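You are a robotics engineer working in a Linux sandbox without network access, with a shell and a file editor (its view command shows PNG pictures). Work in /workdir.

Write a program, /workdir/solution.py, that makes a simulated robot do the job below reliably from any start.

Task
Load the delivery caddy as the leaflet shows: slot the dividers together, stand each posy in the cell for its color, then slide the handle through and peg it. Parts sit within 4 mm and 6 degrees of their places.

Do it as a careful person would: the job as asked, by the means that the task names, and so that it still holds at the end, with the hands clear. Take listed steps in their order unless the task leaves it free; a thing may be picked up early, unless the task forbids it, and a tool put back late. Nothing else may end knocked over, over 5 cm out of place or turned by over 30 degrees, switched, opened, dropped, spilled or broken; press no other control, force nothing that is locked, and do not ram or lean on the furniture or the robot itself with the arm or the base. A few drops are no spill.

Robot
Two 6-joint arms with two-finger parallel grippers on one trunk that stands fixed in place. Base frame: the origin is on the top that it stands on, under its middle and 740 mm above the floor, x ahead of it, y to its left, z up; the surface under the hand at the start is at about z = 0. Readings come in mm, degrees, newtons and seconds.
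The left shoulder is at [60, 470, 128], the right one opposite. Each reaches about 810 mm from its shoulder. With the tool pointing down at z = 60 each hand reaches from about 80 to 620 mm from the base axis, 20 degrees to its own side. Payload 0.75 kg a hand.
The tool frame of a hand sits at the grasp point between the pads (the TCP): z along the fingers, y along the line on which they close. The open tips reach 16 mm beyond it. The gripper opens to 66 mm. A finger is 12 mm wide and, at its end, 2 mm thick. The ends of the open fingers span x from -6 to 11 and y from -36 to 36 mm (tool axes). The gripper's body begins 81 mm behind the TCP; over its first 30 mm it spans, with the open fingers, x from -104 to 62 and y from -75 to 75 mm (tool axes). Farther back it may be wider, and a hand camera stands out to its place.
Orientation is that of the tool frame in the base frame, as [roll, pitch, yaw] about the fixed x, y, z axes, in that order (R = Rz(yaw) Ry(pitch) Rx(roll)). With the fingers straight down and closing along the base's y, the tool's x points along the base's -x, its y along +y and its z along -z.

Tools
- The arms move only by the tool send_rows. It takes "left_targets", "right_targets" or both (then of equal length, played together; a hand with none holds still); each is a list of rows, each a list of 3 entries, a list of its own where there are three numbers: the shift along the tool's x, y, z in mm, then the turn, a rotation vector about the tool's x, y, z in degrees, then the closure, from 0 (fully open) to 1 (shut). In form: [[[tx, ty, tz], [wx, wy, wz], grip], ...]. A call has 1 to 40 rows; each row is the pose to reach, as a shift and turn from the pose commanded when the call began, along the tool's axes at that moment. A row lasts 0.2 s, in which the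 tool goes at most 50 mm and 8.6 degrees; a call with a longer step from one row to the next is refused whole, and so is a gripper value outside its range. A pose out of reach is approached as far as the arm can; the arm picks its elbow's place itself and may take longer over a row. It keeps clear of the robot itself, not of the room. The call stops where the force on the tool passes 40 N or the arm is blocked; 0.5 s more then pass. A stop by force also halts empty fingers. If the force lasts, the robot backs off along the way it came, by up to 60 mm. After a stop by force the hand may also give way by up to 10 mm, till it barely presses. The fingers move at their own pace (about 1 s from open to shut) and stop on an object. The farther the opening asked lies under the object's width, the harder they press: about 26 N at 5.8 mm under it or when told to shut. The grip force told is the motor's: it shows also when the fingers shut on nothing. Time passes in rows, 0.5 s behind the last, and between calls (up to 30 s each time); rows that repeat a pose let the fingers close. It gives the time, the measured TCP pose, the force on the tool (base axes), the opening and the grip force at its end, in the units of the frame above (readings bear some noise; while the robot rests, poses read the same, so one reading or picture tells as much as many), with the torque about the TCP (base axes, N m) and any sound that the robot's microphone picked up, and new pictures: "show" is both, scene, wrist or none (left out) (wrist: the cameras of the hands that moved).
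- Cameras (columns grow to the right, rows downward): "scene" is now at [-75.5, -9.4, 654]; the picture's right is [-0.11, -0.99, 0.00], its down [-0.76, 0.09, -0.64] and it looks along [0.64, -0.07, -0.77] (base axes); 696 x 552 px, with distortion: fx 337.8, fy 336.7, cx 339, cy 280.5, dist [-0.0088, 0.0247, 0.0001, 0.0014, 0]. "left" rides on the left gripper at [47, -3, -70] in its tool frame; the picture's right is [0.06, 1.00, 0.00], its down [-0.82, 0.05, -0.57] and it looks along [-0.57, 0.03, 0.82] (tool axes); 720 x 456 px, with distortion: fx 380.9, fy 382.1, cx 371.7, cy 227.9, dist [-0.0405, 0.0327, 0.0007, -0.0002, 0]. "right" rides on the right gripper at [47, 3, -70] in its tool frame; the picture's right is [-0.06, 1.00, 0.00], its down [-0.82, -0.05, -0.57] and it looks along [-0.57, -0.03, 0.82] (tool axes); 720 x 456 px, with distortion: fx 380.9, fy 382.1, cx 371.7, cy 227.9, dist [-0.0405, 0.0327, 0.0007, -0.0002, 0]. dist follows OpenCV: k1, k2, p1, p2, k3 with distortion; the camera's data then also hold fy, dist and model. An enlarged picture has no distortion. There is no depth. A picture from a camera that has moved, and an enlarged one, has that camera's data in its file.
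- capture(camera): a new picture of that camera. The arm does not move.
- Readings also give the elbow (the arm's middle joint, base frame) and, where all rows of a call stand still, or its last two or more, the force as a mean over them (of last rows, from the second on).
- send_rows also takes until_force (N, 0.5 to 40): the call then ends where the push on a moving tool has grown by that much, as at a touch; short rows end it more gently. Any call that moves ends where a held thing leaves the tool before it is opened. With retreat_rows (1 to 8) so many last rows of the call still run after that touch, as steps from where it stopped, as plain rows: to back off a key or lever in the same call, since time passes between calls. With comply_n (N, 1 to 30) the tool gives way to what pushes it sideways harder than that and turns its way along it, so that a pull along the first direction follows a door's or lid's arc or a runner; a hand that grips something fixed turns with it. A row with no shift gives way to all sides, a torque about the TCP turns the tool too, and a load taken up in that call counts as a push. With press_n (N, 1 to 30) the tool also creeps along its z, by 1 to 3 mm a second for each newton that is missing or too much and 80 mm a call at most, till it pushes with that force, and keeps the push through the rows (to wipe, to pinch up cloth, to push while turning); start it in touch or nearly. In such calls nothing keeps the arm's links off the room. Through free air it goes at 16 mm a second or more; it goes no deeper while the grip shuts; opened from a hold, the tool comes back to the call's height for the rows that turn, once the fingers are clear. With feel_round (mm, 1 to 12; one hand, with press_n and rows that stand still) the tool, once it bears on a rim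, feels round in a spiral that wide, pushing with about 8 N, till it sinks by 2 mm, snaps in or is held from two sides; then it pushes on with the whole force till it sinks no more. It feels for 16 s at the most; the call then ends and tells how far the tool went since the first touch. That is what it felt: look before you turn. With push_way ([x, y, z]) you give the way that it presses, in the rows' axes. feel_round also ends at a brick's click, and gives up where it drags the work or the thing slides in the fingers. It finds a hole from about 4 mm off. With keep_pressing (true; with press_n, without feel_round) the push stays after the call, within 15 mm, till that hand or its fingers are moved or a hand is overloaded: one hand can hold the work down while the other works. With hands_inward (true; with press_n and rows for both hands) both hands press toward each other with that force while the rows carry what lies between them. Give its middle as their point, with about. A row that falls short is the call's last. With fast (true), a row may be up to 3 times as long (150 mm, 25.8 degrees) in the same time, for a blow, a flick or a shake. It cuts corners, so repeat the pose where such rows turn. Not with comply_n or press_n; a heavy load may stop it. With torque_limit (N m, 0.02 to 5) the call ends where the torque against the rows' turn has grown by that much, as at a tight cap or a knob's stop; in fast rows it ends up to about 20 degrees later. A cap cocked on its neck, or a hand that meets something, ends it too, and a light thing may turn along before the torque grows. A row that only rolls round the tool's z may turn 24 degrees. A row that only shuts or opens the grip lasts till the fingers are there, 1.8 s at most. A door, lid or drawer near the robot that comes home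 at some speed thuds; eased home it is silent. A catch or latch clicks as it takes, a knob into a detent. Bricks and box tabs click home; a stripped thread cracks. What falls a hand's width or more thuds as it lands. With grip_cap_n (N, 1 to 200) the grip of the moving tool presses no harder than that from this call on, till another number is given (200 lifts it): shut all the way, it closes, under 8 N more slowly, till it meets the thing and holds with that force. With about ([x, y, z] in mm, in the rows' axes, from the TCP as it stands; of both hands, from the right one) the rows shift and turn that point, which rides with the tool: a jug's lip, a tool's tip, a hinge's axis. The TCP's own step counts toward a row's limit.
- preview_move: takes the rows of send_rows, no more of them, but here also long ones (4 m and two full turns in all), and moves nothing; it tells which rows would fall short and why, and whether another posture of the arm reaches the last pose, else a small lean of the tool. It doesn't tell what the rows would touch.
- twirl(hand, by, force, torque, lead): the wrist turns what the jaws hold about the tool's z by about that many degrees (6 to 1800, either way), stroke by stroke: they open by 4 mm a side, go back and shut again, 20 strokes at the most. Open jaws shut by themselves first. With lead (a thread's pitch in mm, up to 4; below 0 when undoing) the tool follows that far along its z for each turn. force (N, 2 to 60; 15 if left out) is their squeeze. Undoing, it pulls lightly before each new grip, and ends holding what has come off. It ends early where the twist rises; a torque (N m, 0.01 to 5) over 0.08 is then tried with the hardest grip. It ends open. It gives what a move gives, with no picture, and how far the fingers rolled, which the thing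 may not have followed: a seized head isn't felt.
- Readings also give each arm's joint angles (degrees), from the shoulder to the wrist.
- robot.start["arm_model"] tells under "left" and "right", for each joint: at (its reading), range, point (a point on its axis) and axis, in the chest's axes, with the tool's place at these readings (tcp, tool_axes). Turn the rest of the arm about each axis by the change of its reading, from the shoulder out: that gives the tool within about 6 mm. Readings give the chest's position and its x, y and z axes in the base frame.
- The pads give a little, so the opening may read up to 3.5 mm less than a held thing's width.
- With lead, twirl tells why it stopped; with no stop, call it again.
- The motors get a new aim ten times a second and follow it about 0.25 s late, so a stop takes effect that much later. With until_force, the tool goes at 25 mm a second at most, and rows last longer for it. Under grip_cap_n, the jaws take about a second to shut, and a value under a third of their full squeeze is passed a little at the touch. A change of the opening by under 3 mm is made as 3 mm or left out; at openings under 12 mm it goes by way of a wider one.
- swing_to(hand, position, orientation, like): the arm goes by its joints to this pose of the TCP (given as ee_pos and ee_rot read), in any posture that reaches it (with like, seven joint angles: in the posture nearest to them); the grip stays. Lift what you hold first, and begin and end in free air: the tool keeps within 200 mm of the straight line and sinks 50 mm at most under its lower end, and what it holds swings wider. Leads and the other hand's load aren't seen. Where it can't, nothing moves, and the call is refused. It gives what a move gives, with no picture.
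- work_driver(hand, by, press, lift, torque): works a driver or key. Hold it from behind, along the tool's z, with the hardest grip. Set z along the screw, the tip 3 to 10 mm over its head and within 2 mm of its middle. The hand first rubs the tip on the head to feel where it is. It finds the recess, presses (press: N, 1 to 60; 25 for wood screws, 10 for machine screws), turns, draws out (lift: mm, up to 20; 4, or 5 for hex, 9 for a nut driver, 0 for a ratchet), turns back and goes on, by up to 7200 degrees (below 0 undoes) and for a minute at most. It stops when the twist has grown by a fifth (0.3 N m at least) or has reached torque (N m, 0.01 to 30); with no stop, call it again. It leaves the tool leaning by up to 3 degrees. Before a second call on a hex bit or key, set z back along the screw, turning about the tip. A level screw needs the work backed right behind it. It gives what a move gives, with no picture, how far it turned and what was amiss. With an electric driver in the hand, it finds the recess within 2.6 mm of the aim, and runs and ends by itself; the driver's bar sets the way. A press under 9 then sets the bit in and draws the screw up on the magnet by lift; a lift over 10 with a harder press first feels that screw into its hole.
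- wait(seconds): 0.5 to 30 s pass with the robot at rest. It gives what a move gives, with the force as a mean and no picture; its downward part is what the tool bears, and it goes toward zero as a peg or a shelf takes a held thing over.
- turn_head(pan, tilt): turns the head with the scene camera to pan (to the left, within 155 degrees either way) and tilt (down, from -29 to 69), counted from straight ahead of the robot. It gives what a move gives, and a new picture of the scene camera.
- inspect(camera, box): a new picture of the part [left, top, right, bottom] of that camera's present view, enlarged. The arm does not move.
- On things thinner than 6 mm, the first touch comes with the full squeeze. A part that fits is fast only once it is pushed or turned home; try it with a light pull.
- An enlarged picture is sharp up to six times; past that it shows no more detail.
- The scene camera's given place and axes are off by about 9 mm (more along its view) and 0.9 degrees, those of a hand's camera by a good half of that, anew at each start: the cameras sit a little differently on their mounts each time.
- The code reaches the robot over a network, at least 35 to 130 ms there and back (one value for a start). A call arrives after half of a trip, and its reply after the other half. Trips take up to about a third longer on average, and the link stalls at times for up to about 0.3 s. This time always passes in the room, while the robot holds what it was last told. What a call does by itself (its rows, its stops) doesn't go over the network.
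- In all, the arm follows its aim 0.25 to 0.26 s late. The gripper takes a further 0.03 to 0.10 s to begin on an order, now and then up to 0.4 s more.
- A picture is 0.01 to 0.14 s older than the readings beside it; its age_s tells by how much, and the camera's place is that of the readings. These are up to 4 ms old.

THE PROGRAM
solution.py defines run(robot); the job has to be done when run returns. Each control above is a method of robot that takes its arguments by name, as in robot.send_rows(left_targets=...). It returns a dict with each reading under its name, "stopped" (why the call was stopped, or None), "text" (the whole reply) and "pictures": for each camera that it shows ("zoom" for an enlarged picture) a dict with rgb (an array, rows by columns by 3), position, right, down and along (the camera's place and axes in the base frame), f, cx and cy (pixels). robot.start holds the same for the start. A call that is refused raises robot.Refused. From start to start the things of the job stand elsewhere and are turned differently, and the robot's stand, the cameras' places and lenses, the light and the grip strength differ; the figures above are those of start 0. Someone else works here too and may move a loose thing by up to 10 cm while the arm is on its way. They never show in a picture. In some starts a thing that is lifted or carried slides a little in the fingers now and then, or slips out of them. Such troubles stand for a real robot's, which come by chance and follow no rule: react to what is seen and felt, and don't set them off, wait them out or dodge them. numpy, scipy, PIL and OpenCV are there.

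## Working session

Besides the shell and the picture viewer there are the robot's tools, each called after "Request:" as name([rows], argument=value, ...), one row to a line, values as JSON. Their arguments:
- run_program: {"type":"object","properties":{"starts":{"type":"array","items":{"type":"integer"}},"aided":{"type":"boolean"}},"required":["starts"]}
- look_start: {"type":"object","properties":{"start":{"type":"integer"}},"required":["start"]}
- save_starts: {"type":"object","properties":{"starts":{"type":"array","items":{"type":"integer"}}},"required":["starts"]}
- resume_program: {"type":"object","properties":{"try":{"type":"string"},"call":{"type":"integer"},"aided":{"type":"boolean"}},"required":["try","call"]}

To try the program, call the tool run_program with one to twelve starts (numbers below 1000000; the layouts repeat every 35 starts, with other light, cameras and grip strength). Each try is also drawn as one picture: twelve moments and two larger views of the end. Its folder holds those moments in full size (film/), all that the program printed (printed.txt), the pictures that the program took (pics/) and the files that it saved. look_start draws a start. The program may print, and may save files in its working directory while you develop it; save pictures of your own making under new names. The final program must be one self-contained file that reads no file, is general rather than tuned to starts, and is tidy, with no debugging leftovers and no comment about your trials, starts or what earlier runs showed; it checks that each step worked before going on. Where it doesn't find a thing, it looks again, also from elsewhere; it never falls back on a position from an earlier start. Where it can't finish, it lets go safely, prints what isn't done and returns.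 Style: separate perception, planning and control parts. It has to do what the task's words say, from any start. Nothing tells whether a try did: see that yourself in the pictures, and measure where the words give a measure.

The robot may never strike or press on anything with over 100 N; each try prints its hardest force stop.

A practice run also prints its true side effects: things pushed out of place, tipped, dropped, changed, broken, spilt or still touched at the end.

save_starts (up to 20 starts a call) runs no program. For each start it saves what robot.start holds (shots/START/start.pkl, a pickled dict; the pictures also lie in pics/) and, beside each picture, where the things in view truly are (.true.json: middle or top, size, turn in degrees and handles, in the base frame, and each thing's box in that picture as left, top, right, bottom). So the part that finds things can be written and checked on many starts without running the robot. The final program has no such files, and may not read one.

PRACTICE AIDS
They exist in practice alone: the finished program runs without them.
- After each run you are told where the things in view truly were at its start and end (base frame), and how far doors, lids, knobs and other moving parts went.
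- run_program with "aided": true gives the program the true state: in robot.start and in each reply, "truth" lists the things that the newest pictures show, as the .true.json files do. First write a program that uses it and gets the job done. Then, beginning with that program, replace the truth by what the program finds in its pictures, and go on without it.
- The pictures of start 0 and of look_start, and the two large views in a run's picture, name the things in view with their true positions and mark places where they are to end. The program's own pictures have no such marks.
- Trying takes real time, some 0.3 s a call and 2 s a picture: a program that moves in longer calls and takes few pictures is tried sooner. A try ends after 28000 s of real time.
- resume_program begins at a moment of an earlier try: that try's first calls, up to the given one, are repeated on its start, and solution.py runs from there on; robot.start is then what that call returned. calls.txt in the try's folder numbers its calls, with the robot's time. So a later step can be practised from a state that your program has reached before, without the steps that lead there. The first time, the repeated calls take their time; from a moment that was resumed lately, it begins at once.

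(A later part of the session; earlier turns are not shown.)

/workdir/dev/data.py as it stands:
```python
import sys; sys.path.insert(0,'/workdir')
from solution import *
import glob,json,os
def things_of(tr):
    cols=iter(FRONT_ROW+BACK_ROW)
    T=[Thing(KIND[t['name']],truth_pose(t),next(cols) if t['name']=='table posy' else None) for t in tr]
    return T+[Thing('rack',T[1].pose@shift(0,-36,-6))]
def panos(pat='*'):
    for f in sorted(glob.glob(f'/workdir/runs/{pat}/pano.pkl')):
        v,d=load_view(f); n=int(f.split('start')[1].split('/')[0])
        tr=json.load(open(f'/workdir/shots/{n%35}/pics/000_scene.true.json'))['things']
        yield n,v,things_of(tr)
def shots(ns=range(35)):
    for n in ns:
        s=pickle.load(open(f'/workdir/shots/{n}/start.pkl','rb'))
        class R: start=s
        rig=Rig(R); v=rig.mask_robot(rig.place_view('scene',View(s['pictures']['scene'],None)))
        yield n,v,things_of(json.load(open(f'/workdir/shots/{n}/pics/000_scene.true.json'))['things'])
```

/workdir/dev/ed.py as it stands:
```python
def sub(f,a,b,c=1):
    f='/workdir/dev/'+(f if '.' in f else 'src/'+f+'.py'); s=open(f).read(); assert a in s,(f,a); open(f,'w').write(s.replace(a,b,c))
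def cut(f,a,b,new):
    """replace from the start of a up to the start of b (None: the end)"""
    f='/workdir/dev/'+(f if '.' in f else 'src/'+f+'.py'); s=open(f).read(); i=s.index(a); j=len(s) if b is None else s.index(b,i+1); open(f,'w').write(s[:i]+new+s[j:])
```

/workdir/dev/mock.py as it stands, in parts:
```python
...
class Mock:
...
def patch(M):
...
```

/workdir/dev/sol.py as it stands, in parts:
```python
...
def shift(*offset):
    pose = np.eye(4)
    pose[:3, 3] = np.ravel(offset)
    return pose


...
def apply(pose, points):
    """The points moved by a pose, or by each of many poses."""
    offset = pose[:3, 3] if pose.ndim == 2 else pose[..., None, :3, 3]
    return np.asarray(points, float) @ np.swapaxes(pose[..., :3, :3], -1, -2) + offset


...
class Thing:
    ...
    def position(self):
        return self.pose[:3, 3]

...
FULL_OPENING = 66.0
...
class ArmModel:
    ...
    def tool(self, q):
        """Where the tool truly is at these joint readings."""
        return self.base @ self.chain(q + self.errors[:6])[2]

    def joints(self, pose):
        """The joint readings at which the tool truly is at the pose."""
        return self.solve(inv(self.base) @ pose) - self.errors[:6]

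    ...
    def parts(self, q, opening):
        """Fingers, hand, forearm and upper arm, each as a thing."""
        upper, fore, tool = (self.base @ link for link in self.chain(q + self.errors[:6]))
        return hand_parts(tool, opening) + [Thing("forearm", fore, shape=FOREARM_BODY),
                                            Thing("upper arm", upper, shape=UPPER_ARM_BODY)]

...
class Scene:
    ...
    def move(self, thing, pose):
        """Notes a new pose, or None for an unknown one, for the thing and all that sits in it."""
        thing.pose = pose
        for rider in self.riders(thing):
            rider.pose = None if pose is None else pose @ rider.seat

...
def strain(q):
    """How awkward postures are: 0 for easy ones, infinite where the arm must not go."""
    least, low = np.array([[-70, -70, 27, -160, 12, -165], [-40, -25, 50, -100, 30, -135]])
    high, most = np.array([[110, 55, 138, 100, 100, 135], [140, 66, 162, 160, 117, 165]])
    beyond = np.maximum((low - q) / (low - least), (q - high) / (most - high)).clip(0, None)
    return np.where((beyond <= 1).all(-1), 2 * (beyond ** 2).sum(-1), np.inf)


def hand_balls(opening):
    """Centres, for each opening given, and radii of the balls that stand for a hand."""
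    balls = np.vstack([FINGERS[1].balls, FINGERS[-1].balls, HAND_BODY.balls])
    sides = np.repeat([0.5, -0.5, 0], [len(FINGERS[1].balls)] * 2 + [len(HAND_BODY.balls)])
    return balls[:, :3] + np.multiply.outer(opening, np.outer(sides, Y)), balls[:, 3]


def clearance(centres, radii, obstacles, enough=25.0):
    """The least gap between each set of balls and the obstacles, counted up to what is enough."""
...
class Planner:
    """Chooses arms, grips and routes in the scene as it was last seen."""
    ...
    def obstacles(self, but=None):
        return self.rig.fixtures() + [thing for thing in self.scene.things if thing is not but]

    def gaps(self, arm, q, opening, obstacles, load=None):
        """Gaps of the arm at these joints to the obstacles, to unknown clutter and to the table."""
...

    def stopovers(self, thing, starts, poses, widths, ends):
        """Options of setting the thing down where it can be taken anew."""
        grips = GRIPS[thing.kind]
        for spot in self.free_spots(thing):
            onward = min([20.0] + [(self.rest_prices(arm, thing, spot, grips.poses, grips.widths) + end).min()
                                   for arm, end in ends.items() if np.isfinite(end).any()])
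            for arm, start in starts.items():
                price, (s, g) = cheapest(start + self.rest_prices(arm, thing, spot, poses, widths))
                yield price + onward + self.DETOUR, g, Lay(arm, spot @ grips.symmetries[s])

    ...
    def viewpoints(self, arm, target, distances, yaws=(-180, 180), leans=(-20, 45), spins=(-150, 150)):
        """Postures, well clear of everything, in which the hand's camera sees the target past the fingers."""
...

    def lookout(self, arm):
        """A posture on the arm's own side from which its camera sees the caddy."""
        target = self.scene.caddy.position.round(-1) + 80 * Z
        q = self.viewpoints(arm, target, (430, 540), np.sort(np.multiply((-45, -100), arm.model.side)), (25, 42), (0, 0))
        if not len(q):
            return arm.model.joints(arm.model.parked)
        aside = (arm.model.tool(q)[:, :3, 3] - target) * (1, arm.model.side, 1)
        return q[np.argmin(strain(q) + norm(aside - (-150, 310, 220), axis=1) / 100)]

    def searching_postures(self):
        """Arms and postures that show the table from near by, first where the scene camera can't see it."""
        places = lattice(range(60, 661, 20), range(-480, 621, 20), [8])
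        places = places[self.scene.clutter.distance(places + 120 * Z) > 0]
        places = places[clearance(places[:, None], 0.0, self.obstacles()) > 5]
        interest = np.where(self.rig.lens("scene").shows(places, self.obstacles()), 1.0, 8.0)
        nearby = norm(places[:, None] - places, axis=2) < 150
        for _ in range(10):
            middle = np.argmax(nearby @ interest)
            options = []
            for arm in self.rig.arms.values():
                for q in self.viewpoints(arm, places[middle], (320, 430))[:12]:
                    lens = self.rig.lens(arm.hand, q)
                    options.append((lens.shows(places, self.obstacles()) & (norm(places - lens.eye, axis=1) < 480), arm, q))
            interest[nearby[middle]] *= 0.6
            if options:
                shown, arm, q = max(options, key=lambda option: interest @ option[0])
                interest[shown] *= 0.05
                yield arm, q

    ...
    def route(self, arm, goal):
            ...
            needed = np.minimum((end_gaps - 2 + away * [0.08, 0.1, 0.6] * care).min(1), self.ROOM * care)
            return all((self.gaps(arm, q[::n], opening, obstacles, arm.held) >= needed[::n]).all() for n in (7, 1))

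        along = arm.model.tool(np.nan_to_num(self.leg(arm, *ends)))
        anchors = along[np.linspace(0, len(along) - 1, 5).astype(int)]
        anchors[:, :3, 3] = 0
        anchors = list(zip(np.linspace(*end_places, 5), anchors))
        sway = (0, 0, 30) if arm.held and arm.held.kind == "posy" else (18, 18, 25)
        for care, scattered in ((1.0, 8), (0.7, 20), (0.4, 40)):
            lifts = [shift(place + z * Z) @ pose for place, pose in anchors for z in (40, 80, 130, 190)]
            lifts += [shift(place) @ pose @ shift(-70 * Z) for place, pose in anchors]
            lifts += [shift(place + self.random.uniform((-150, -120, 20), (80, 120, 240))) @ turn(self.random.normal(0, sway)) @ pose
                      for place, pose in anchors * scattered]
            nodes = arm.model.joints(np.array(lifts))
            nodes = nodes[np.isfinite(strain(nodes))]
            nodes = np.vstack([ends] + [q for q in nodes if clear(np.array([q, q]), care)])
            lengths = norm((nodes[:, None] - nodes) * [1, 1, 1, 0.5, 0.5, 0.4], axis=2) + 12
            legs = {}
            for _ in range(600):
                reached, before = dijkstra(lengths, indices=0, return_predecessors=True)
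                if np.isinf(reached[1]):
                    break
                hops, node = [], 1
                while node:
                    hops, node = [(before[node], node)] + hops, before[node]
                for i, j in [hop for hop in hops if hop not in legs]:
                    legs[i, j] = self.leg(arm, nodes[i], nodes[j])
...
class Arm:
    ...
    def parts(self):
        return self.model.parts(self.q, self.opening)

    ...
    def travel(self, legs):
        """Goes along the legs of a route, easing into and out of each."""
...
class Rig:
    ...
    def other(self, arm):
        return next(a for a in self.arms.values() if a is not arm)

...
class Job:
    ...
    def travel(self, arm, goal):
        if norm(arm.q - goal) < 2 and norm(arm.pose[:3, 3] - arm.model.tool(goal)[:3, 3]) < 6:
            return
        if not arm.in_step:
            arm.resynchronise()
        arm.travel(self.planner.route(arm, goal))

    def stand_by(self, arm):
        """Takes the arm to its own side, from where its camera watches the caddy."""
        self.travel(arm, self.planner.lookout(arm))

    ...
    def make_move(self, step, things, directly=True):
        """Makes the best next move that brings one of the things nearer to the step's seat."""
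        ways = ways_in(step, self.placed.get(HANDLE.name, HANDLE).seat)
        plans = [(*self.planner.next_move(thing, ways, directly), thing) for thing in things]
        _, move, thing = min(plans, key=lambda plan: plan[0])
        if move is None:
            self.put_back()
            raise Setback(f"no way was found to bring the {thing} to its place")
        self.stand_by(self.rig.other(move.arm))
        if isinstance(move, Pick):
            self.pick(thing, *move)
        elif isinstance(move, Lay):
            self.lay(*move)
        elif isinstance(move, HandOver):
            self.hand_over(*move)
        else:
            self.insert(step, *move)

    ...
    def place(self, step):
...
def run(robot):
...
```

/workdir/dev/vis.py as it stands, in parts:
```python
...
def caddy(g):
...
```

```bash
cd /workdir/dev && cat dbg.py trace.py mock.py build.py ed.py summ.py
```

```text
import sys,pickle,time,traceback
np.set_printoptions(precision=2,suppress=True,linewidth=200)
_n=[0]
def overlay(views,shape,pose,others=(),tag=''):
    ims=[]
    for v in views:
        im=cv2.convertScaleAbs(v.rgb,alpha=min(2.5,115/v.rgb[v.blind==0].mean()) if (v.blind==0).any() else 1)[...,::-1].copy(); o=Outline(v,shape,pose,pose,others)
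        im[cv2.morphologyEx(v.blind,cv2.MORPH_GRADIENT,np.ones((2,2)))>0]=(255,0,255)
        for p in np.rint(o.pixels).astype(int): im[p[1]:p[1]+2,p[0]:p[0]+2]=(0,255,0)
        ims.append(im)
    H=max(i.shape[0] for i in ims)
    _n[0]+=1; cv2.imwrite(f'o{_n[0]:03d}_{tag}.jpg',np.hstack([np.pad(i,((0,H-i.shape[0]),(0,0),(0,0))) for i in ims])); return _n[0]
KIND={'delivery caddy':'caddy','handle bar':'bar','handle peg':'peg','table posy':'posy','long divider':'long divider','short divider':'short divider'}
def truth_pose(t):
    k=KIND[t['name']]; yaw=t['yaw']; c=t['centre']
    if k=='caddy' and yaw>0: yaw-=180
    if k=='peg': return flat_pose(c[0],c[1],yaw+90,8)@turn(Y*-90)@shift(0,0,3)
    return flat_pose(c[0],c[1],yaw,{'bar':9,'long divider':6,'short divider':6}.get(k,0))
def jmove(arm,pose):
    q0,q1=arm.q,arm.model.joints(pose); arm.travel([q0+np.outer(np.linspace(0,1,50),q1-q0)])
def say(a,t=''):
    r=a.rig.readings; h=a.hand; print(t,r['time_s'],h,a.pose[:3,3].round(1),'F',r[h+'_wrist_force'],'o',r[h+'_opening'],r[h+'_grasp_force'],r['stopped'] or '',r.get('sound',''))
def save_view(v,name,**k):
    pickle.dump(dict(png=cv2.imencode('.png',v.rgb)[1],blind=cv2.imencode('.png',v.blind)[1],pose=v.pose,told=v.told,focal=v.focal,centre=v.centre,dist=v.dist,**k),open(name,'wb'))
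def load_view(name):
    d=pickle.load(open(name,'rb')); T=d['told']
    v=View(dict(rgb=cv2.imdecode(d['png'],-1),position=T[:3,3],right=T[:3,0],down=T[:3,1],along=T[:3,2],f=d['focal'][0],fy=d['focal'][1],cx=d['centre'][0]+.5,cy=d['centre'][1]+.5,dist=d['dist']),d['pose'])
    v.blind=cv2.imdecode(d['blind'],-1); return v,d
LOG=[]; TRUTHS=[]
def wrap(cls,name,before=None,after=None):
    f=getattr(cls,name)
    def g(self,*a,**k):
        b=before(self,*a,**k) if before else None
        r=f(self,*a,**k)
        if after: after(self,r,b,*a,**k)
        return r
    setattr(cls,name,g)
TR={'t':None,'calls':0,'pics':0}
def _call(self,r,b,name,**k):
    TR['calls']+=1; TR['pics']+=len(r.get('pictures') or {})
    if r.get('truth'): TR['t']=r['truth']; TRUTHS.append((TR['calls'],r.get('time_s'),r['truth'],[self.readings[h+'_ee_pos'] for h in HANDS]))
    if r.get('stopped') or 'out of reach' in r.get('text',''): print('   TEXT',r['text'][:400].replace('\n',' | '))
    if r.get('stopped') or r.get('sound') or 'sound' in r.get('text','') : print('   !! call',TR['calls'],name,r.get('stopped'),'|',[l for l in r['text'].split('\n') if 'sound' in l or 'heard' in l])
wrap(Rig,'call',after=_call)
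def true_of(thing): return ''
_find=Scene.find
FITS=[]; _locate=locate
def locate(*a,**k): FITS.append(_locate(*a,**k)); return FITS[-1]
def find(self,views,thing,spread,pivot=None,*a,**k):
    t0=time.time(); P=thing.pose
    FITS.clear()
    try: _find(self,views,thing,spread,pivot,*a,**k); f=max(FITS,key=lambda f:f.merit)
    except Setback:
        print('   NOT FOUND',thing,[(round(float(f.quality),2),f.count) for f in FITS],'call',TR['calls'],'o',overlay(views,thing.shape,P,self.others(thing),'lost'),true_of(thing)); raise
    pv=shift(P[:3,3]) if pivot is None else pivot; d=twist_of(inv(pv)@f.pose@inv(P)@pv)
    if thing.kind!='caddy' or norm(d)>1:
        print(f'   find {thing} q{f.quality:.2f} n{f.count} d',d.round(1),true_of(Thing(thing.kind,f.pose)),'o',overlay(views,thing.shape,f.pose,self.others(thing),thing.kind[:4]))
    return f
Scene.find=find
def _plan(self,r,t0,thing,ways):
    m=r[1]; print(f'  plan {thing} {thing.position.round(0)} {r[0]:.1f}',type(m).__name__,m and m.arm.hand,f'lean {angle_between(m.grip[:3,2],-Z):.0f} at {m.grip[0,3]:.0f}' if isinstance(m,Pick) else '',f'({time.time()-t0:.1f}s) call',TR['calls'])
wrap(Planner,'next_move',lambda *a:time.time(),_plan)
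wrap(Arm,'set_opening',after=lambda s,r,b,o,**k:o==0 and say(s,'   grip'))
def _fb(self,path,*a,**k): return self.q,self.load.copy(),self.wander.copy()
wrap(Arm,'follow',_fb,lambda s,r,b,path,rest=0,learn=True:LOG.append((s.hand,*b,np.array(path),s.q,learn,str(s.held))))
def note(self,r,b,arm,stage,way):
    r=self.rig.readings; h=arm.hand
    print('   stage',twist_of(inv(self.scene.caddy.pose@stage.pose)@arm.held.pose).round(1),'F',r[h+'_wrist_force'],'o',r[h+'_opening'])
wrap(Job,'advance',after=note)
wrap(Arm,'wiggle',lambda s,p,w,r:print('   WIGGLE',s.held,r,'lag',round((p-s.pose)[:3,3]@w,1),'call',TR['calls']))
wrap(Job,'place',lambda s,st:print('==',st.name,'t',s.rig.readings['time_s'],'real',round(time.time()-TR['t0']),'call',TR['calls']))
wrap(Job,'recover',lambda s,thoroughly:print('   RECOVER',thoroughly,'call',TR['calls']))
wrap(Scene,'check_seat',after=lambda s,r,b,v,t,st:print('   seat',st.name,r,(inv(st.seat)@t.seat)[:3,3].round(1)))
wrap(Calibration,'add',after=lambda s,r,b,*a:len(s.sightings)==7 and print('calib',s.model.errors.round(1),norm(s.misfits(),axis=1).round(1)))
def _upd(s,r,b,view,anew=False):
    TR['u']=TR.get('u',0)+1; save_view(view,'pano.pkl' if TR['u']==1 else f"view{TR['u']}.pkl",truth=TR['t'])
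    print('   update',TR['u'],'lost',[str(t) for t in s.kit if t.pose is None],'moved',[(str(t),t.position.round(0).tolist()) for t,p in zip(s.kit,b) if TR['u']>1 and t.pose is not None and (p is None or norm(p[:3,3]-t.position)>6)])
wrap(Scene,'update',lambda s,*a,**k:[t.pose for t in s.kit],_upd)
def _state(s,*a):
    d=dict(kit=[(t.pose,t.seat,t.carrier and s.scene.kit.index(t.carrier)) for t in s.scene.kit],placed={k:s.scene.kit.index(t) for k,t in s.placed.items()},mount=s.rig.scene_mount,
      arms=[dict(errors=a.model.errors,cam=a.model.nominal_camera,held=a.held and s.scene.kit.index(a.held),**{k:getattr(a,k) for k in 'command closure load wander hold taken_from in_step'.split()}) for a in s.arms])
    STATES[TR['calls']]=d; pickle.dump((STATES,s.scene.clutter.field.astype(np.float16)),open('states.pkl','wb'))
STATES={}
_init=Job.__init__
def init(s,robot): _init(s,robot); TR['job']=s
Job.__init__=init
wrap(Planner,'next_move',lambda *a:TR.get('live') and _state(TR['job']))
wrap(Job,'recover',lambda s,thoroughly:_state(s))
def restore(job,folder,call):
    S,field=pickle.load(open(f'/workdir/runs/{folder}/states.pkl','rb')); d=S[call]; sc=job.scene
    for t,(p,s,c) in zip(sc.kit,d['kit']): t.pose,t.seat,t.carrier=p,s,None if c is None else sc.kit[c]
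    job.placed={k:sc.kit[i] for k,i in d['placed'].items()}; job.rig.scene_mount=d['mount']; sc.clutter.field=field.astype(float); sc.levelled=True
    for a,e in zip(job.arms,d['arms']):
        e=dict(e); a.model.nominal_camera=e.pop('cam'); a.model.set_errors(e.pop('errors')); h=e.pop('held'); a.held=None if h is None else sc.kit[h]; a.__dict__.update(e)
_run=run
def run(robot):
    out=sys.stdout; sys.stdout=open('out.txt','w',buffering=1); TR['t0']=time.time(); TR['live']=1
    try: _run(robot)
    except Exception: traceback.print_exc(file=sys.stdout)
    pickle.dump(LOG,open('log.pkl','wb')); pickle.dump(TRUTHS,open('truths.pkl','wb')); print('done',TR['calls'],TR['pics'],round(time.time()-TR['t0']))
    sys.stdout=out; L=open('out.txt').read().split('\n'); print(sum('Setback:' in l for l in L),'setbacks;',L[-3][:100],L[-2])
def truth_things(tr):
    cols=iter(FRONT_ROW+BACK_ROW)
    T=[Thing(KIND[t['name']],truth_pose(t),next(cols) if t['name']=='table posy' else None) for t in tr]
    return T+[Thing('rack',T[1].pose@shift(0,-36,-6))]
"""perception-free mock: tests planning and logic"""
from data import *
import solution as S
class Mock:
    Refused=RuntimeError
    def __init__(s,n,seed=0,trouble=0):
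        st=pickle.load(open(f'/workdir/shots/{n}/start.pkl','rb')); s.start=st; s.r={k:v for k,v in st.items() if k!='pictures'}; s.r['text']=''
        (_,s.v,T),=shots([n]); s.v.pose=camera_from_caddy(s.v,T[0],[6,6,12,1,1,1]).pose; s.T=T; s.rng=np.random.default_rng(seed); s.trouble=trouble
        s.cmd={}; s.rows=0; s.log=[]; s.true={}; s.grip={}
    def setq(s,h):
        a=s.job.rig.arms[h]; qc=a.model.solve(s.cmd[h]); assert not np.isnan(qc).any(),'unreachable'
        m,hf=a.model.friction(qc); q=np.clip(np.delete(s.r[h+'_joint angles'],2),qc-m-hf,qc-m+hf); P=a.model.chain(q)[2]
        s.r=dict(s.r); s.r[h+'_ee_pos']=P[:3,3]; s.r[h+'_ee_rot']=Rotation.from_matrix(P[:3,:3]).as_euler('xyz',degrees=True); s.r[h+'_joint angles']=np.insert(q,2,0)
        if h in s.grip: s.true[s.grip[h][0]]=P@s.grip[h][1]
        return P
    def swing_to(s,hand,position,orientation,like):
        P=shift(position); P[:3,:3]=Rotation.from_euler('xyz',orientation,degrees=True).as_matrix(); s.cmd[hand]=P; s.setq(hand); s.r['stopped']=None; return s.r
    def turn_head(s,pan,tilt): return dict(s.r,pictures=s.start['pictures'])
    def drop(s,t,near,rest,spread):
        for i in range(2000):
            P=flat_pose(*(near[:2]+s.rng.normal(size=2)*(spread+i*.3)),s.rng.uniform(0,360))@rest
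            oth=[Thing(o.kind,p) for o,p in s.true.items() if o is not t]+s.job.rig.fixtures(); c=apply(P,t.shape.balls[:,:3])
            if clearance(c,t.shape.balls[:,3],oth)>8 and (s.job.scene.clutter.distance(c)-t.shape.balls[:,3]).min()>5: s.true[t]=P; return
    def send_rows(s,left_targets=None,right_targets=None,**k):
        h='left' if left_targets else 'right'; c0=s.cmd[h]; s.r['stopped']=None
        for t,w,g in left_targets or right_targets:
            s.cmd[h]=c0@twist(np.r_[t,w]); P=s.setq(h); s.rows+=1
            if g<1: s.grip.pop(h,None); s.r[h+'_opening']=66*(1-g)
            elif h not in s.grip:
                s.r[h+'_opening']=0; line=apply(P,[(PAD_X,y,z) for y in np.arange(-32.5,33) for z in (10,15)])
                for th,p in s.true.items():
                    n=(th.shape.distance(apply(inv(p),line))<0).reshape(-1,2).any(1).sum()
                    if n and th.kind in GRIPS: s.grip[h]=(th,inv(P)@p); s.r[h+'_opening']=n-(th.kind=='posy')*2
            elif s.trouble and len(left_targets or right_targets)>8 and s.rng.random()<s.trouble:
                th=s.grip.pop(h)[0]; s.drop(th,P[:3,3],LOOKS[th.kind].rests[-1 if th.kind!='peg' else 0],30); s.r[h+'_opening']=0; s.r['stopped']='left'; s.log.append(f'[drop {th}]'); break
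        return s.r
def patch(M):
    def update(sc,view=None,anew=False):
        if not M.true:
            T=list(M.T)
            for t in sc.kit:
                o=next((o for o in T if str(o)==str(t)),None)
                if o: T.remove(o); M.true[t]=o.pose
        for t,p in M.true.items():
            if t.carrier is None and t not in sc.rig.held(): sc.move(t,p)
    def survey(sc):
        update(sc)
        if not sc.levelled: sc.clutter.carve(M.v,sc.things); sc.levelled=True
    def find(sc,views,t,*a,**k):
        if norm(M.true[t][:3,3]-t.position)>15: raise Astray('gone')
        sc.move(t,M.true[t])
    Scene.update,Scene.survey,Scene.find=update,survey,find; Scene.glance=lambda *a:None; Scene.caddy_views=lambda *a:[]
    Rig.look=Rig.panorama=lambda *a,**k:None
    def cal(job,arm):
        ps=job.planner.viewpoints(arm,job.scene.caddy.position+50*Z,(240,400))
        for q in ps[:3]: job.travel(arm,q)
        job.stand_by(arm)
    Job.calibrate=cal
_i=Job.__init__
def init(j,r): _i(j,r); r.job=j
Job.__init__=init
for name,tag in (('pick',lambda t,a,*r:a.hand[0].upper()),('lay',lambda *a:'_'),('hand_over',lambda *a:'h'),('insert',lambda *a:' ')):
    def mk(f,tag):
        def g(j,*a): j.rig.robot.log.append(tag(*a)); return f(j,*a)
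        return g
    setattr(Job,name,mk(getattr(Job,name),tag))
_route=Planner.route
def route(pl,arm,goal):
    t0=time.time()
    try:
        r=_route(pl,arm,goal)
        if time.time()-t0>2: pl.rig.robot.log.append(f'({time.time()-t0:.0f}s)')
        return r
    except Setback:
        ends=np.array([arm.q,goal]); ob=pl.obstacles(but=arm.held)+pl.rig.other(arm).parts(); op=max(arm.opening,66*(1-arm.closure))
        print('ROUTE',arm.held,ends.round(0),arm.model.tool(ends)[:,:3,3].round(0),pl.gaps(arm,ends,op,ob,arm.held).round(0),sep='\n')
        leg=pl.leg(arm,*ends); print(len(leg),np.isnan(leg).any(),pl.gaps(arm,np.nan_to_num(leg),op,ob,arm.held)[::max(1,len(leg)//12)].round(0).T); raise
Planner.route=route
if __name__=='__main__':
    tr=float(sys.argv[1])
    for n in map(int,sys.argv[2:]):
        M=Mock(n%35,n,tr); patch(M); t0=time.time(); S.print=lambda *a:M.log.append('<'+' '.join(map(str,a))[:90]+'>')
        try: S.run(M)
        except Exception: M.log.append(traceback.format_exc()[-700:])
        print(n,''.join(M.log),M.rows,f'{time.time()-t0:.0f}s',flush=True)
import glob,sys
src=''.join(open(f).read() for f in sorted(glob.glob('/workdir/dev/src/*.py')))
open('/workdir/dev/sol.py','w').write(src)
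extra=''.join('\n\n'+open(f).read() for f in sys.argv[1:])
open('/workdir/solution.py','w').write(src+extra)
def sub(f,a,b,c=1):
    f='/workdir/dev/'+(f if '.' in f else 'src/'+f+'.py'); s=open(f).read(); assert a in s,(f,a); open(f,'w').write(s.replace(a,b,c))
def cut(f,a,b,new):
    """replace from the start of a up to the start of b (None: the end)"""
    f='/workdir/dev/'+(f if '.' in f else 'src/'+f+'.py'); s=open(f).read(); i=s.index(a); j=len(s) if b is None else s.index(b,i+1); open(f,'w').write(s[:i]+new+s[j:])
import json,pickle,numpy as np
for s in range(35):
    T={}
    for c in ['scene','left','right']:
        for t in json.load(open(f'shots/{s}/pics/000_{c}.true.json'))['things']:
            T[(t['name'],tuple(t['centre']))]=t
    d=pickle.load(open(f'shots/{s}/start.pkl','rb'))
    print('==',s,'L',d['left_ee_pos'],'R',d['right_ee_pos'],'head',d['head pan, tilt'],d['pictures']['scene']['position'],d['pictures']['scene']['f'],d['pictures']['scene']['rgb'].shape,d['pictures']['left']['f'],d['pictures']['left']['rgb'].shape)
    for n in ['delivery caddy','long divider','short divider','handle bar','handle peg','table posy']:
        L=[t for t in T.values() if t['name']==n]
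        print('  ',n,L[0]['size'] if L else None,' '.join(f"({t['centre'][0]:.0f},{t['centre'][1]:.0f},{t['centre'][2]:.0f}"+(f"|{t['yaw']:.0f})" if n!='table posy' else ')') for t in L))
```

```bash
cd /workdir/dev && python3 build.py dbg.py && (python3 mock.py 0 32 2 6 > m1.txt 2>&1 & python3 mock.py 0 12 14 5 > m2.txt 2>&1; wait; cat m1.txt m2.txt)
```

```text
ROUTE
bar
[[ 99.   3. 124. -18.  58. -70.]
 [ -2.  -7. 112.  15.  77.  80.]]
[[ 62. 160.  54.]
 [367. 429. 162.]]
[[  8. -34.  -4.]
 [-17.  97. 104.]]
87 False [[  8. -11.  17.  24.  25. -50. -96. -30.  25.  25.  25.  25. -24.]
 [-34. -26. -26. -23. -20. -16. -12.  -3.  -2. -10.  -9.  -2.  68.]
 [ -4.   5.  14.  23.  31.  40.  49.  58.  66.  75.  84.  93. 102.]]
ROUTE
bar
[[ 99.   3. 124. -18.  58. -70.]
 [ -2.  -7. 112.  15.  77.  80.]]
[[ 62. 160.  54.]
 [367. 429. 162.]]
[[  8. -34.  -4.]
 [-17.  97. 104.]]
87 False [[  8. -11.  17.  24.  25. -50. -96. -30.  25.  25.  25.  25. -24.]
 [-34. -26. -26. -23. -20. -16. -12.  -3.  -2. -10.  -9.  -2.  68.]
 [ -4.   5.  14.  23.  31.  40.  49.  58.  66.  75.  84.  93. 102.]]
32 L Lh L L R R R R R R R R (3s)L <Setback: there is no clear route for the left arm.> <Setback: there is no clear route for the left arm.> L L_R <The caddy is loaded.> 2002 48s
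ROUTE
yellow posy
[[ 71.  42.  56.  43.  61. -71.]
 [ 67.   2. 113. -43.  31.  61.]]
[[ 146. -156.  126.]
 [ 306.   68.  157.]]
[[ -3.  35.  42.]
 [ -1. 152.  73.]]
57 False [[ -3. -11.  -1.  12.  25.  25.  23.  22.  19.   4. -11. -10. -15. -10.  -1.]
 [ 35.  29.  29.  37.  50.  69.  88. 108. 126. 130. 135. 142. 152. 153. 152.]
 [ 42.  44.  46.  49.  51.  53.  55.  58.  60.  62.  64.  67.  69.  71.  73.]]
2 L L L L L L L L R R L <Setback: there is no clear route for the left arm.> R_L L_L L L_R <The caddy is loaded.> 2126 42s
ROUTE
bar
[[  99.    4.  122.  -17.   46. -116.]
 [ -22.   -5.  110.   14.   80.   69.]]
[[ 48. 112.  53.]
 [364. 540. 162.]]
[[ 22.  83.  -4.]
 [-17.  71. 104.]]
103 False [[ 22. -50. -50.   5.  25.  15.  15. -35. -89.  -6.  25.  25.  15.]
 [ 83.   8. -14.   8.  34.  41.  40.  43.  42.  30.   3.  -5.  58.]
 [ -4.   4.  13.  21.  30.  38.  47.  55.  64.  72.  81.  89.  98.]]
ROUTE
bar
[[  99.    4.  122.  -17.   46. -116.]
 [ -22.   -5.  110.   14.   80.   69.]]
[[ 48. 112.  53.]
 [364. 540. 162.]]
[[ 22.  83.  -4.]
 [-17.  71. 104.]]
103 False [[ 22. -50. -50.   5.  25.  15.  15. -35. -89.  -6.  25.  25.  15.]
 [ 83.   8. -14.   8.  34.  41.  40.  43.  42.  30.   3.  -5.  58.]
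 [ -4.   4.  13.  21.  30.  38.  47.  55.  64.  72.  81.  89.  98.]]
6 L L L L R R L R R R R R R_L <Setback: there is no clear route for the left arm.> <Setback: there is no clear route for the left arm.> L R <The caddy is loaded.> 1855 44s
ROUTE
purple posy
[[  69.   26.  110.  113.   56. -139.]
 [  88.   25.  104.  -98.   64.  128.]]
[[104. -68. 121.]
 [258. -20. 154.]]
[[ 25.  74.  41.]
 [ 11. 127.  74.]]
114 False [[ 25.  -1. -18. -24.  -7.  24.  18.  17.  25.   9. -13. -41. -12.]
 [ 74.  33.   8.   9.  13.  24.  19.  18.  22.  29.  55.  86. 115.]
 [ 41.  44.  46.  49.  52.  54.  57.  59.  62.  65.  67.  70.  72.]]
ROUTE
purple posy
[[  69.   26.  110.  113.   56. -139.]
 [  88.   25.  104.  -98.   64.  128.]]
[[104. -68. 121.]
 [258. -20. 154.]]
[[ 25.  74.  41.]
 [ 11. 127.  74.]]
114 False [[ 25.  -1. -18. -24.  -7.  24.  18.  17.  25.   9. -13. -41. -12.]
 [ 74.  33.   8.   9.  13.  24.  19.  18.  22.  29.  55.  86. 115.]
 [ 41.  44.  46.  49.  52.  54.  57.  59.  62.  65.  67.  70.  72.]]
12 L L L L R L R R R R(2s) R R_L <Setback: there is no clear route for the left arm.> <Setback: there is no clear route for the left arm.> L L L_R <The caddy is loaded.> 2049 46s
ROUTE
yellow posy
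[[ 77.  45.  51.  17.  41. -24.]
 [ 69.  10. 102. -42.  36.  62.]]
[[ 174. -210.  126.]
 [ 317.   27.  157.]]
[[ -1. 127.  42.]
 [ -1. 151.  74.]]
45 False [[ -1.  -7.  -1.  11.  25.  25.  25.  25.  25.  23.   8.  -7.  -9. -11.  -6.]
 [127. 135. 146. 159. 174. 189. 191. 194. 197. 190. 181. 173. 166. 160. 154.]
 [ 42.  44.  46.  48.  50.  53.  55.  57.  59.  61.  63.  66.  68.  70.  72.]]
ROUTE
yellow posy
[[ 77.  45.  51.  17.  41. -24.]
 [ 69.  10. 102. -42.  36.  62.]]
[[ 174. -210.  126.]
 [ 317.   27.  157.]]
[[ -1. 127.  42.]
 [ -1. 151.  74.]]
45 False [[ -1.  -7.  -1.  11.  25.  25.  25.  25.  25.  23.   8.  -7.  -9. -11.  -6.]
 [127. 135. 146. 159. 174. 189. 191. 194. 197. 190. 181. 173. 166. 160. 154.]
 [ 42.  44.  46.  48.  50.  53.  55.  57.  59.  61.  63.  66.  68.  70.  72.]]
14 L L L L L R L R L R L <Setback: there is no clear route for the left arm.> <Setback: there is no clear route for the left arm.> R (3s)L L L_R <The caddy is loaded.> 2034 31s
5 L L<Setback: the fingers missed the short divider.>L<Setback: the fingers missed the short divider.>L<Setback: the fingers missed the short divider.>L<Setback: the fingers missed the short divider.>L<Setback: the fingers missed the short divider.>L<Setback: the fingers missed the short divider.>L<Setback: the fingers missed the short divider.><Giving up: too many setbacks.><Not done: the right short divider, the middle short divider, the left short divider, the y> 622 5s
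```

```bash
cd /workdir/dev && cat > r1.py <<'E'
from mock import *
import mock
CASES=[]
_r=mock._route
def route(pl,arm,goal):
    try: return _r(pl,arm,goal)
    except Setback:
        ends=np.array([arm.q,goal]); op=max(arm.opening,66*(1-arm.closure))
        ob=pl.obstacles(but=arm.held)+pl.rig.other(arm).parts()
        for e,q in enumerate(ends):
            P=arm.model.tool(q)
            for z in (0,20,40,80,130,190):
                qq=arm.model.joints(shift(z*Z)@P)
                g=[(round(float(pl.gaps(arm,qq[None],op,[o],arm.held)[0,0])),str(o)) for o in ob]
                print(e,z,qq.round(0),strain(qq).round(1),min(g),pl.gaps(arm,qq[None],op,ob,arm.held).round(0))
        raise SystemExit
Planner.route=route
for n in map(int,sys.argv[1:]):
    M=Mock(n%35,n,0); patch(M); print('==',n)
    try: S.run(M)
    except SystemExit: pass
E
(python3 r1.py 32 2 6 > m1.txt 2>&1 & python3 r1.py 12 14 > m2.txt 2>&1; wait; cat m1.txt m2.txt)
```

```text
== 32
0 0 [ 99.   3. 124. -18.  58. -70.] 0.0 (8, 'rack') [[  8. -34.  -4.]]
0 20 [ 99.   0. 122. -17.  61. -71.] 0.0 (19, 'rack') [[ 19. -29.  16.]]
0 40 [ 99.  -2. 120. -16.  65. -73.] 0.0 (25, 'caddy') [[ 25. -24.  36.]]
0 80 [ 99.  -5. 115. -15.  73. -75.] 0.0 (25, 'caddy') [[25. -1. 76.]]
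0 130 [ 99.  -7. 108. -15.  82. -77.] 0.0 (25, 'caddy') [[ 25.  47. 126.]]
0 190 [ 99.  -8.  98. -15.  93. -80.] 0.0 (25, 'caddy') [[ 25. 104. 186.]]
1 0 [ -2.  -7. 112.  15.  77.  80.] 0.0 (-17, 'caddy') [[-17.  97. 104.]]
1 20 [ -2.  -8. 109.  15.  81.  81.] 0.0 (-17, 'caddy') [[-17. 105. 124.]]
1 40 [ -2.  -9. 106.  15.  84.  82.] 0.0 (-14, 'caddy') [[-14. 116. 144.]]
1 80 [-2. -9. 99. 15. 92. 84.] 0.0 (16, 'caddy') [[ 16. 141. 184.]]
1 130 [ -2.  -8.  89.  15. 101.  87.] 0.0 (25, 'caddy') [[ 25. 165. 234.]]
1 190 [ -2.  -5.  73.  16. 113.  90.] 1.1 (25, 'caddy') [[ 25. 169. 294.]]
== 2
0 0 [ 71.  42.  56.  43.  61. -71.] 0.0 (-3, 'finger') [[-3. 35. 42.]]
0 20 [ 71.  42.  53.  41.  63. -69.] 0.0 (-16, 'finger') [[-16.  46.  62.]]
0 40 [ 71.  41.  50.  40.  66. -66.] 0.0 (-17, 'finger') [[-17.  55.  82.]]
0 80 [ 71.  42.  41.  38.  72. -60.] 0.3 (-19, 'finger') [[-19.  75. 122.]]
0 130 [71. nan nan nan nan nan] inf (25, 'bar') [[25. nan nan]]
0 190 [71. nan nan nan nan nan] inf (25, 'bar') [[25. nan nan]]
1 0 [ 67.   2. 113. -43.  31.  61.] 0.0 (-1, 'caddy') [[ -1. 152.  73.]]
1 20 [ 67.   1. 110. -39.  34.  56.] 0.0 (-1, 'caddy') [[ -1. 152.  93.]]
1 40 [ 67.  -0. 108. -36.  37.  52.] 0.0 (-1, 'caddy') [[ -1. 152. 113.]]
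1 80 [ 67.  -2. 102. -31.  44.  46.] 0.0 (-1, 'caddy') [[ -1. 152. 153.]]
1 130 [ 67.  -3.  93. -27.  52.  40.] 0.0 (25, 'bar') [[ 25. 152. 203.]]
1 190 [ 67.  -2.  81. -24.  63.  34.] 0.0 (25, 'bar') [[ 25. 152. 263.]]
== 6
0 0 [  99.    4.  122.  -17.   46. -116.] 0.0 (22, 'caddy') [[22. 83. -4.]]
0 20 [  99.    2.  120.  -16.   50. -117.] 0.0 (22, 'caddy') [[22. 83. 16.]]
0 40 [  99.    0.  118.  -15.   54. -119.] 0.0 (23, 'caddy') [[23. 85. 36.]]
0 80 [  99.   -3.  113.  -14.   61. -121.] 0.0 (25, 'caddy') [[25. 98. 76.]]
0 130 [  99.   -6.  106.  -13.   71. -123.] 0.0 (25, 'caddy') [[ 25. 125. 126.]]
0 190 [  99.   -7.   96.  -12.   82. -126.] 0.0 (25, 'caddy') [[ 25. 169. 186.]]
1 0 [-22.  -5. 110.  14.  80.  69.] 0.0 (-17, 'caddy') [[-17.  71. 104.]]
1 20 [-22.  -6. 107.  14.  84.  70.] 0.0 (-17, 'caddy') [[-17.  74. 124.]]
1 40 [-22.  -6. 103.  14.  88.  71.] 0.0 (-14, 'caddy') [[-14.  81. 144.]]
1 80 [-22.  -7.  96.  14.  95.  73.] 0.0 (16, 'caddy') [[ 16.  81. 184.]]
1 130 [-22.  -6.  86.  15. 104.  75.] 0.1 (25, 'caddy') [[ 25.  82. 234.]]
1 190 [-22.  -2.  70.  16. 116.  79.] 1.8 (25, 'caddy') [[ 25.  88. 294.]]
== 12
0 0 [  69.   26.  110.  113.   56. -139.] 0.1 (25, 'bar') [[25. 74. 41.]]
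0 20 [  69.   23.  109.  111.   55. -136.] 0.1 (25, 'bar') [[25. 80. 61.]]
0 40 [  69.   21.  108.  109.   54. -132.] 0.0 (25, 'bar') [[25. 90. 81.]]
0 80 [  69.   17.  106.  104.   52. -124.] 0.0 (25, 'bar') [[ 25. 117. 121.]]
0 130 [  69.   12.  102.   97.   51. -113.] 0.0 (25, 'bar') [[ 25. 157. 171.]]
0 190 [ 69.   8.  95.  88.  50. -99.] 0.0 (25, 'bar') [[ 25. 211. 231.]]
1 0 [ 88.  25. 104. -98.  64. 128.] 0.0 (11, 'white posy') [[ 11. 127.  74.]]
1 20 [ 88.  22. 103. -97.  64. 125.] 0.0 (8, 'white posy') [[  8. 139.  94.]]
1 40 [ 88.  20. 102. -95.  63. 121.] 0.0 (11, 'white posy') [[ 11. 150. 114.]]
1 80 [ 88.  17.  99. -92.  63. 114.] 0.0 (25, 'bar') [[ 25. 166. 154.]]
1 130 [ 88.  13.  94. -87.  63. 104.] 0.0 (25, 'bar') [[ 25. 166. 204.]]
1 190 [ 88.  11.  85. -82.  64.  92.] 0.0 (25, 'bar') [[ 25. 166. 264.]]
== 14
0 0 [ 77.  45.  51.  17.  41. -24.] 0.0 (-1, 'finger') [[ -1. 127.  42.]]
0 20 [ 77.  45.  48.  16.  45. -23.] 0.0 (-13, 'finger') [[-13. 128.  62.]]
0 40 [ 77.  44.  44.  15.  48. -21.] 0.1 (-17, 'finger') [[-17. 131.  82.]]
0 80 [ 77.  46.  34.  13.  57. -19.] 1.0 (-13, 'finger') [[-13. 144. 122.]]
0 130 [77. nan nan nan nan nan] inf (25, 'bar') [[25. nan nan]]
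0 190 [77. nan nan nan nan nan] inf (25, 'bar') [[25. nan nan]]
1 0 [ 69.  10. 102. -42.  36.  62.] 0.0 (-1, 'caddy') [[ -1. 151.  74.]]
1 20 [ 69.   9. 100. -39.  38.  58.] 0.0 (-1, 'caddy') [[ -1. 151.  94.]]
1 40 [ 69.   8.  98. -37.  41.  55.] 0.0 (-1, 'caddy') [[ -1. 151. 114.]]
1 80 [ 69.   6.  92. -32.  47.  49.] 0.0 (-1, 'caddy') [[ -1. 151. 154.]]
1 130 [ 69.   6.  83. -29.  55.  42.] 0.0 (25, 'bar') [[ 25. 151. 204.]]
1 190 [ 69.   7.  69. -25.  66.  36.] 0.0 (25, 'bar') [[ 25. 151. 264.]]
```

```bash
cd /workdir/dev && cat > e5.py <<'E'
from ed import *
sub('g_plan','''        for care, scattered in ((1.0, 8), (0.7, 20), (0.4, 40)):''','''        for care, scattered, stride in ((1.0, 8, 1000), (1.0, 30, 60), (0.7, 50, 30), (0.4, 80, 20)):''')
sub('g_plan','''            lengths = norm((nodes[:, None] - nodes) * [1, 1, 1, 0.5, 0.5, 0.4], axis=2) + 12
            legs = {}
            for _ in range(600):''','''            lengths = norm((nodes[:, None] - nodes) * [1, 1, 1, 0.5, 0.5, 0.4], axis=2)
            lengths, legs = 12 + lengths + lengths ** 2 / stride, {}
            for _ in range(100 + 5 * scattered):''')
sub('g_plan','(80, 120, 240)','(80, 120, 270)')
cut('g_plan','    def lookout(self, arm):','    def searching_postures','''    def lookout(self, arm, busy):
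        """A posture on the arm's own side from which its camera sees the caddy, well away from
        the other arm at these tool poses."""
        target, other = self.scene.caddy.position.round(-1) + 80 * Z, self.rig.other(arm).model
        q = self.viewpoints(arm, target, (430, 540), np.sort(np.multiply((-45, -100), arm.model.side)), (25, 42), (0, 0))
        parts = [part for pose in busy for part in other.parts(other.joints(pose), FULL_OPENING)]
        centres, radii = hand_balls(FULL_OPENING)
        aside = (arm.model.tool(q)[:, :3, 3] - target) * (1, arm.model.side, 1)
        q = q[np.argsort(strain(q) + norm(aside - (-150, 310, 220), axis=1) / 100)]
        return next((joints for joints in q if clearance(apply(arm.model.tool(joints), centres), radii, parts, 80.0) > 70),
                    arm.model.joints(arm.model.parked))

''')
sub('g_plan','''    def stopovers(self''','''    def stations(self, thing, move):
        """The tool poses between which the move takes place."""
        if isinstance(move, Pick):
            return [thing.pose @ move.grip, shift(50 * Z) @ thing.pose @ move.grip]
        if isinstance(move, Insert):
            return [self.scene.caddy.pose @ move.stages[i].pose @ inv(move.arm.hold) for i in (0, -1)]
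        return [move.pose @ inv(move.arm.hold)]

    def stopovers(self''')
sub('i_job','''    def stand_by(self, arm):
        """Takes the arm to its own side, from where its camera watches the caddy."""
        self.travel(arm, self.planner.lookout(arm))''','''    def stand_by(self, arm, busy=()):
        """Takes the arm to its own side, from where its camera watches the caddy."""
        self.travel(arm, self.planner.lookout(arm, busy))''')
sub('i_job','self.stand_by(self.rig.other(move.arm))','self.stand_by(self.rig.other(move.arm), self.planner.stations(thing, move))')
sub('mock.py','''np.arange(-32.5,33) for z''','''np.arange(-int(o0/2)-.5,o0/2) for z''')
sub('mock.py','''s.r[h+'_opening']=0; line''','''o0=s.r[h+'_opening']; s.r[h+'_opening']=0; line''')
E
python3 e5.py && python3 build.py dbg.py && (python3 mock.py 0 32 2 6 > m1.txt 2>&1 & python3 mock.py 0 12 14 5 > m2.txt 2>&1; wait; cat m1.txt m2.txt)
```

```text
ROUTE
bar
[[ 99.   3. 124. -18.  58. -70.]
 [ -2.  -7. 112.  15.  77.  80.]]
[[ 62. 160.  54.]
 [367. 429. 162.]]
[[  8. -34.  -4.]
 [-17.  97. 104.]]
87 False [[  8. -11.  17.  24.  25. -50. -96. -30.  25.  25.  25.  25. -24.]
 [-34. -26. -26. -23. -20. -16. -12.  -3.  -2. -10.  -9.  -2.  68.]
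 [ -4.   5.  14.  23.  31.  40.  49.  58.  66.  75.  84.  93. 102.]]
ROUTE
bar
[[ 99.   3. 124. -18.  58. -70.]
 [ -2.  -7. 112.  15.  77.  80.]]
[[ 62. 160.  54.]
 [367. 429. 162.]]
[[  8. -34.  -4.]
 [-17.  97. 104.]]
87 False [[  8. -11.  17.  24.  25. -50. -96. -30.  25.  25.  25.  25. -24.]
 [-34. -26. -26. -23. -20. -16. -12.  -3.  -2. -10.  -9.  -2.  68.]
 [ -4.   5.  14.  23.  31.  40.  49.  58.  66.  75.  84.  93. 102.]]
32 L Lh L L R R R R R R R R (3s)L <Setback: there is no clear route for the left arm.> <Setback: there is no clear route for the left arm.> L L_R <The caddy is loaded.> 2014 38s
ROUTE
yellow posy
[[ 71.  42.  56.  43.  61. -71.]
 [ 67.   2. 113. -43.  31.  61.]]
[[ 146. -156.  126.]
 [ 306.   68.  157.]]
[[ -4.  35.  42.]
 [ -1. 152.  73.]]
57 False [[ -4. -12.  -1.  12.  25.  25.  23.  22.  19.   4. -11. -10. -15. -10.  -1.]
 [ 35.  29.  29.  37.  50.  69.  88. 108. 126. 130. 135. 142. 152. 153. 152.]
 [ 42.  44.  46.  49.  51.  53.  55.  58.  60.  62.  64.  67.  69.  71.  73.]]
2 L L L L L L L L (2s)R R L <Setback: there is no clear route for the left arm.> R_L (2s)L_L L L_R <The caddy is loaded.> 2245 49s
6 L L L L R R L R R R R R R_L (5s)L R <The caddy is loaded.> 1862 35s
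12 L L L L R L R R R R R R_L L L L_R <The caddy is loaded.> 2001 29s
ROUTE
yellow posy
[[ 77.  45.  51.  17.  41. -24.]
 [ 69.  10. 102. -42.  36.  62.]]
[[ 174. -210.  126.]
 [ 317.   27.  157.]]
[[ -1. 127.  42.]
 [ -1. 151.  74.]]
45 False [[ -1.  -7.  -2.  11.  25.  25.  25.  25.  25.  23.   8.  -7.  -9. -11.  -6.]
 [127. 135. 146. 159. 174. 189. 191. 194. 197. 190. 181. 173. 166. 160. 154.]
 [ 42.  44.  46.  48.  50.  53.  55.  57.  59.  61.  63.  66.  68.  70.  72.]]
ROUTE
yellow posy
[[ 77.  45.  51.  17.  41. -24.]
 [ 69.  10. 102. -42.  36.  62.]]
[[ 174. -210.  126.]
 [ 317.   27.  157.]]
[[ -1. 127.  42.]
 [ -1. 151.  74.]]
45 False [[ -1.  -7.  -2.  11.  25.  25.  25.  25.  25.  23.   8.  -7.  -9. -11.  -6.]
 [127. 135. 146. 159. 174. 189. 191. 194. 197. 190. 181. 173. 166. 160. 154.]
 [ 42.  44.  46.  48.  50.  53.  55.  57.  59.  61.  63.  66.  68.  70.  72.]]
14 L L L L L R L R (2s)L R L <Setback: there is no clear route for the left arm.> <Setback: there is no clear route for the left arm.> R (4s)L L L_R <The caddy is loaded.> 2072 40s
ROUTE
yellow posy
[[ 78.  43.  55.  29.  45. -42.]
 [ 70.   2. 114. -44.  32.  63.]]
[[ 128. -199.  126.]
 [ 289.   65.  157.]]
[[ 16. 109.  42.]
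 [ -1.  40.  74.]]
52 False [[ 16.   3.  -6.  -1.  16.  25.  25.  25.  25.  10.  -9. -12. -13.]
 [109. 111. 117. 129. 144. 152. 131. 107.  87.  68.  54.  46.  42.]
 [ 42.  44.  47.  49.  52.  54.  57.  59.  62.  64.  67.  69.  72.]]
ROUTE
yellow posy
[[ 78.  43.  55.  29.  45. -42.]
 [ 70.   2. 114. -44.  32.  63.]]
[[ 128. -199.  126.]
 [ 289.   65.  157.]]
[[ 16. 109.  42.]
 [ -1.  40.  74.]]
52 False [[ 16.   3.  -6.  -1.  16.  25.  25.  25.  25.  10.  -9. -12. -13.]
 [109. 111. 117. 129. 144. 152. 131. 107.  87.  68.  54.  46.  42.]
 [ 42.  44.  47.  49.  52.  54.  57.  59.  62.  64.  67.  69.  72.]]
5 L L L L L L L L R L L <Setback: there is no clear route for the left arm.> <Setback: there is no clear route for the left arm.> L (2s)R L L_R <The caddy is loaded.> 2105 35s
```

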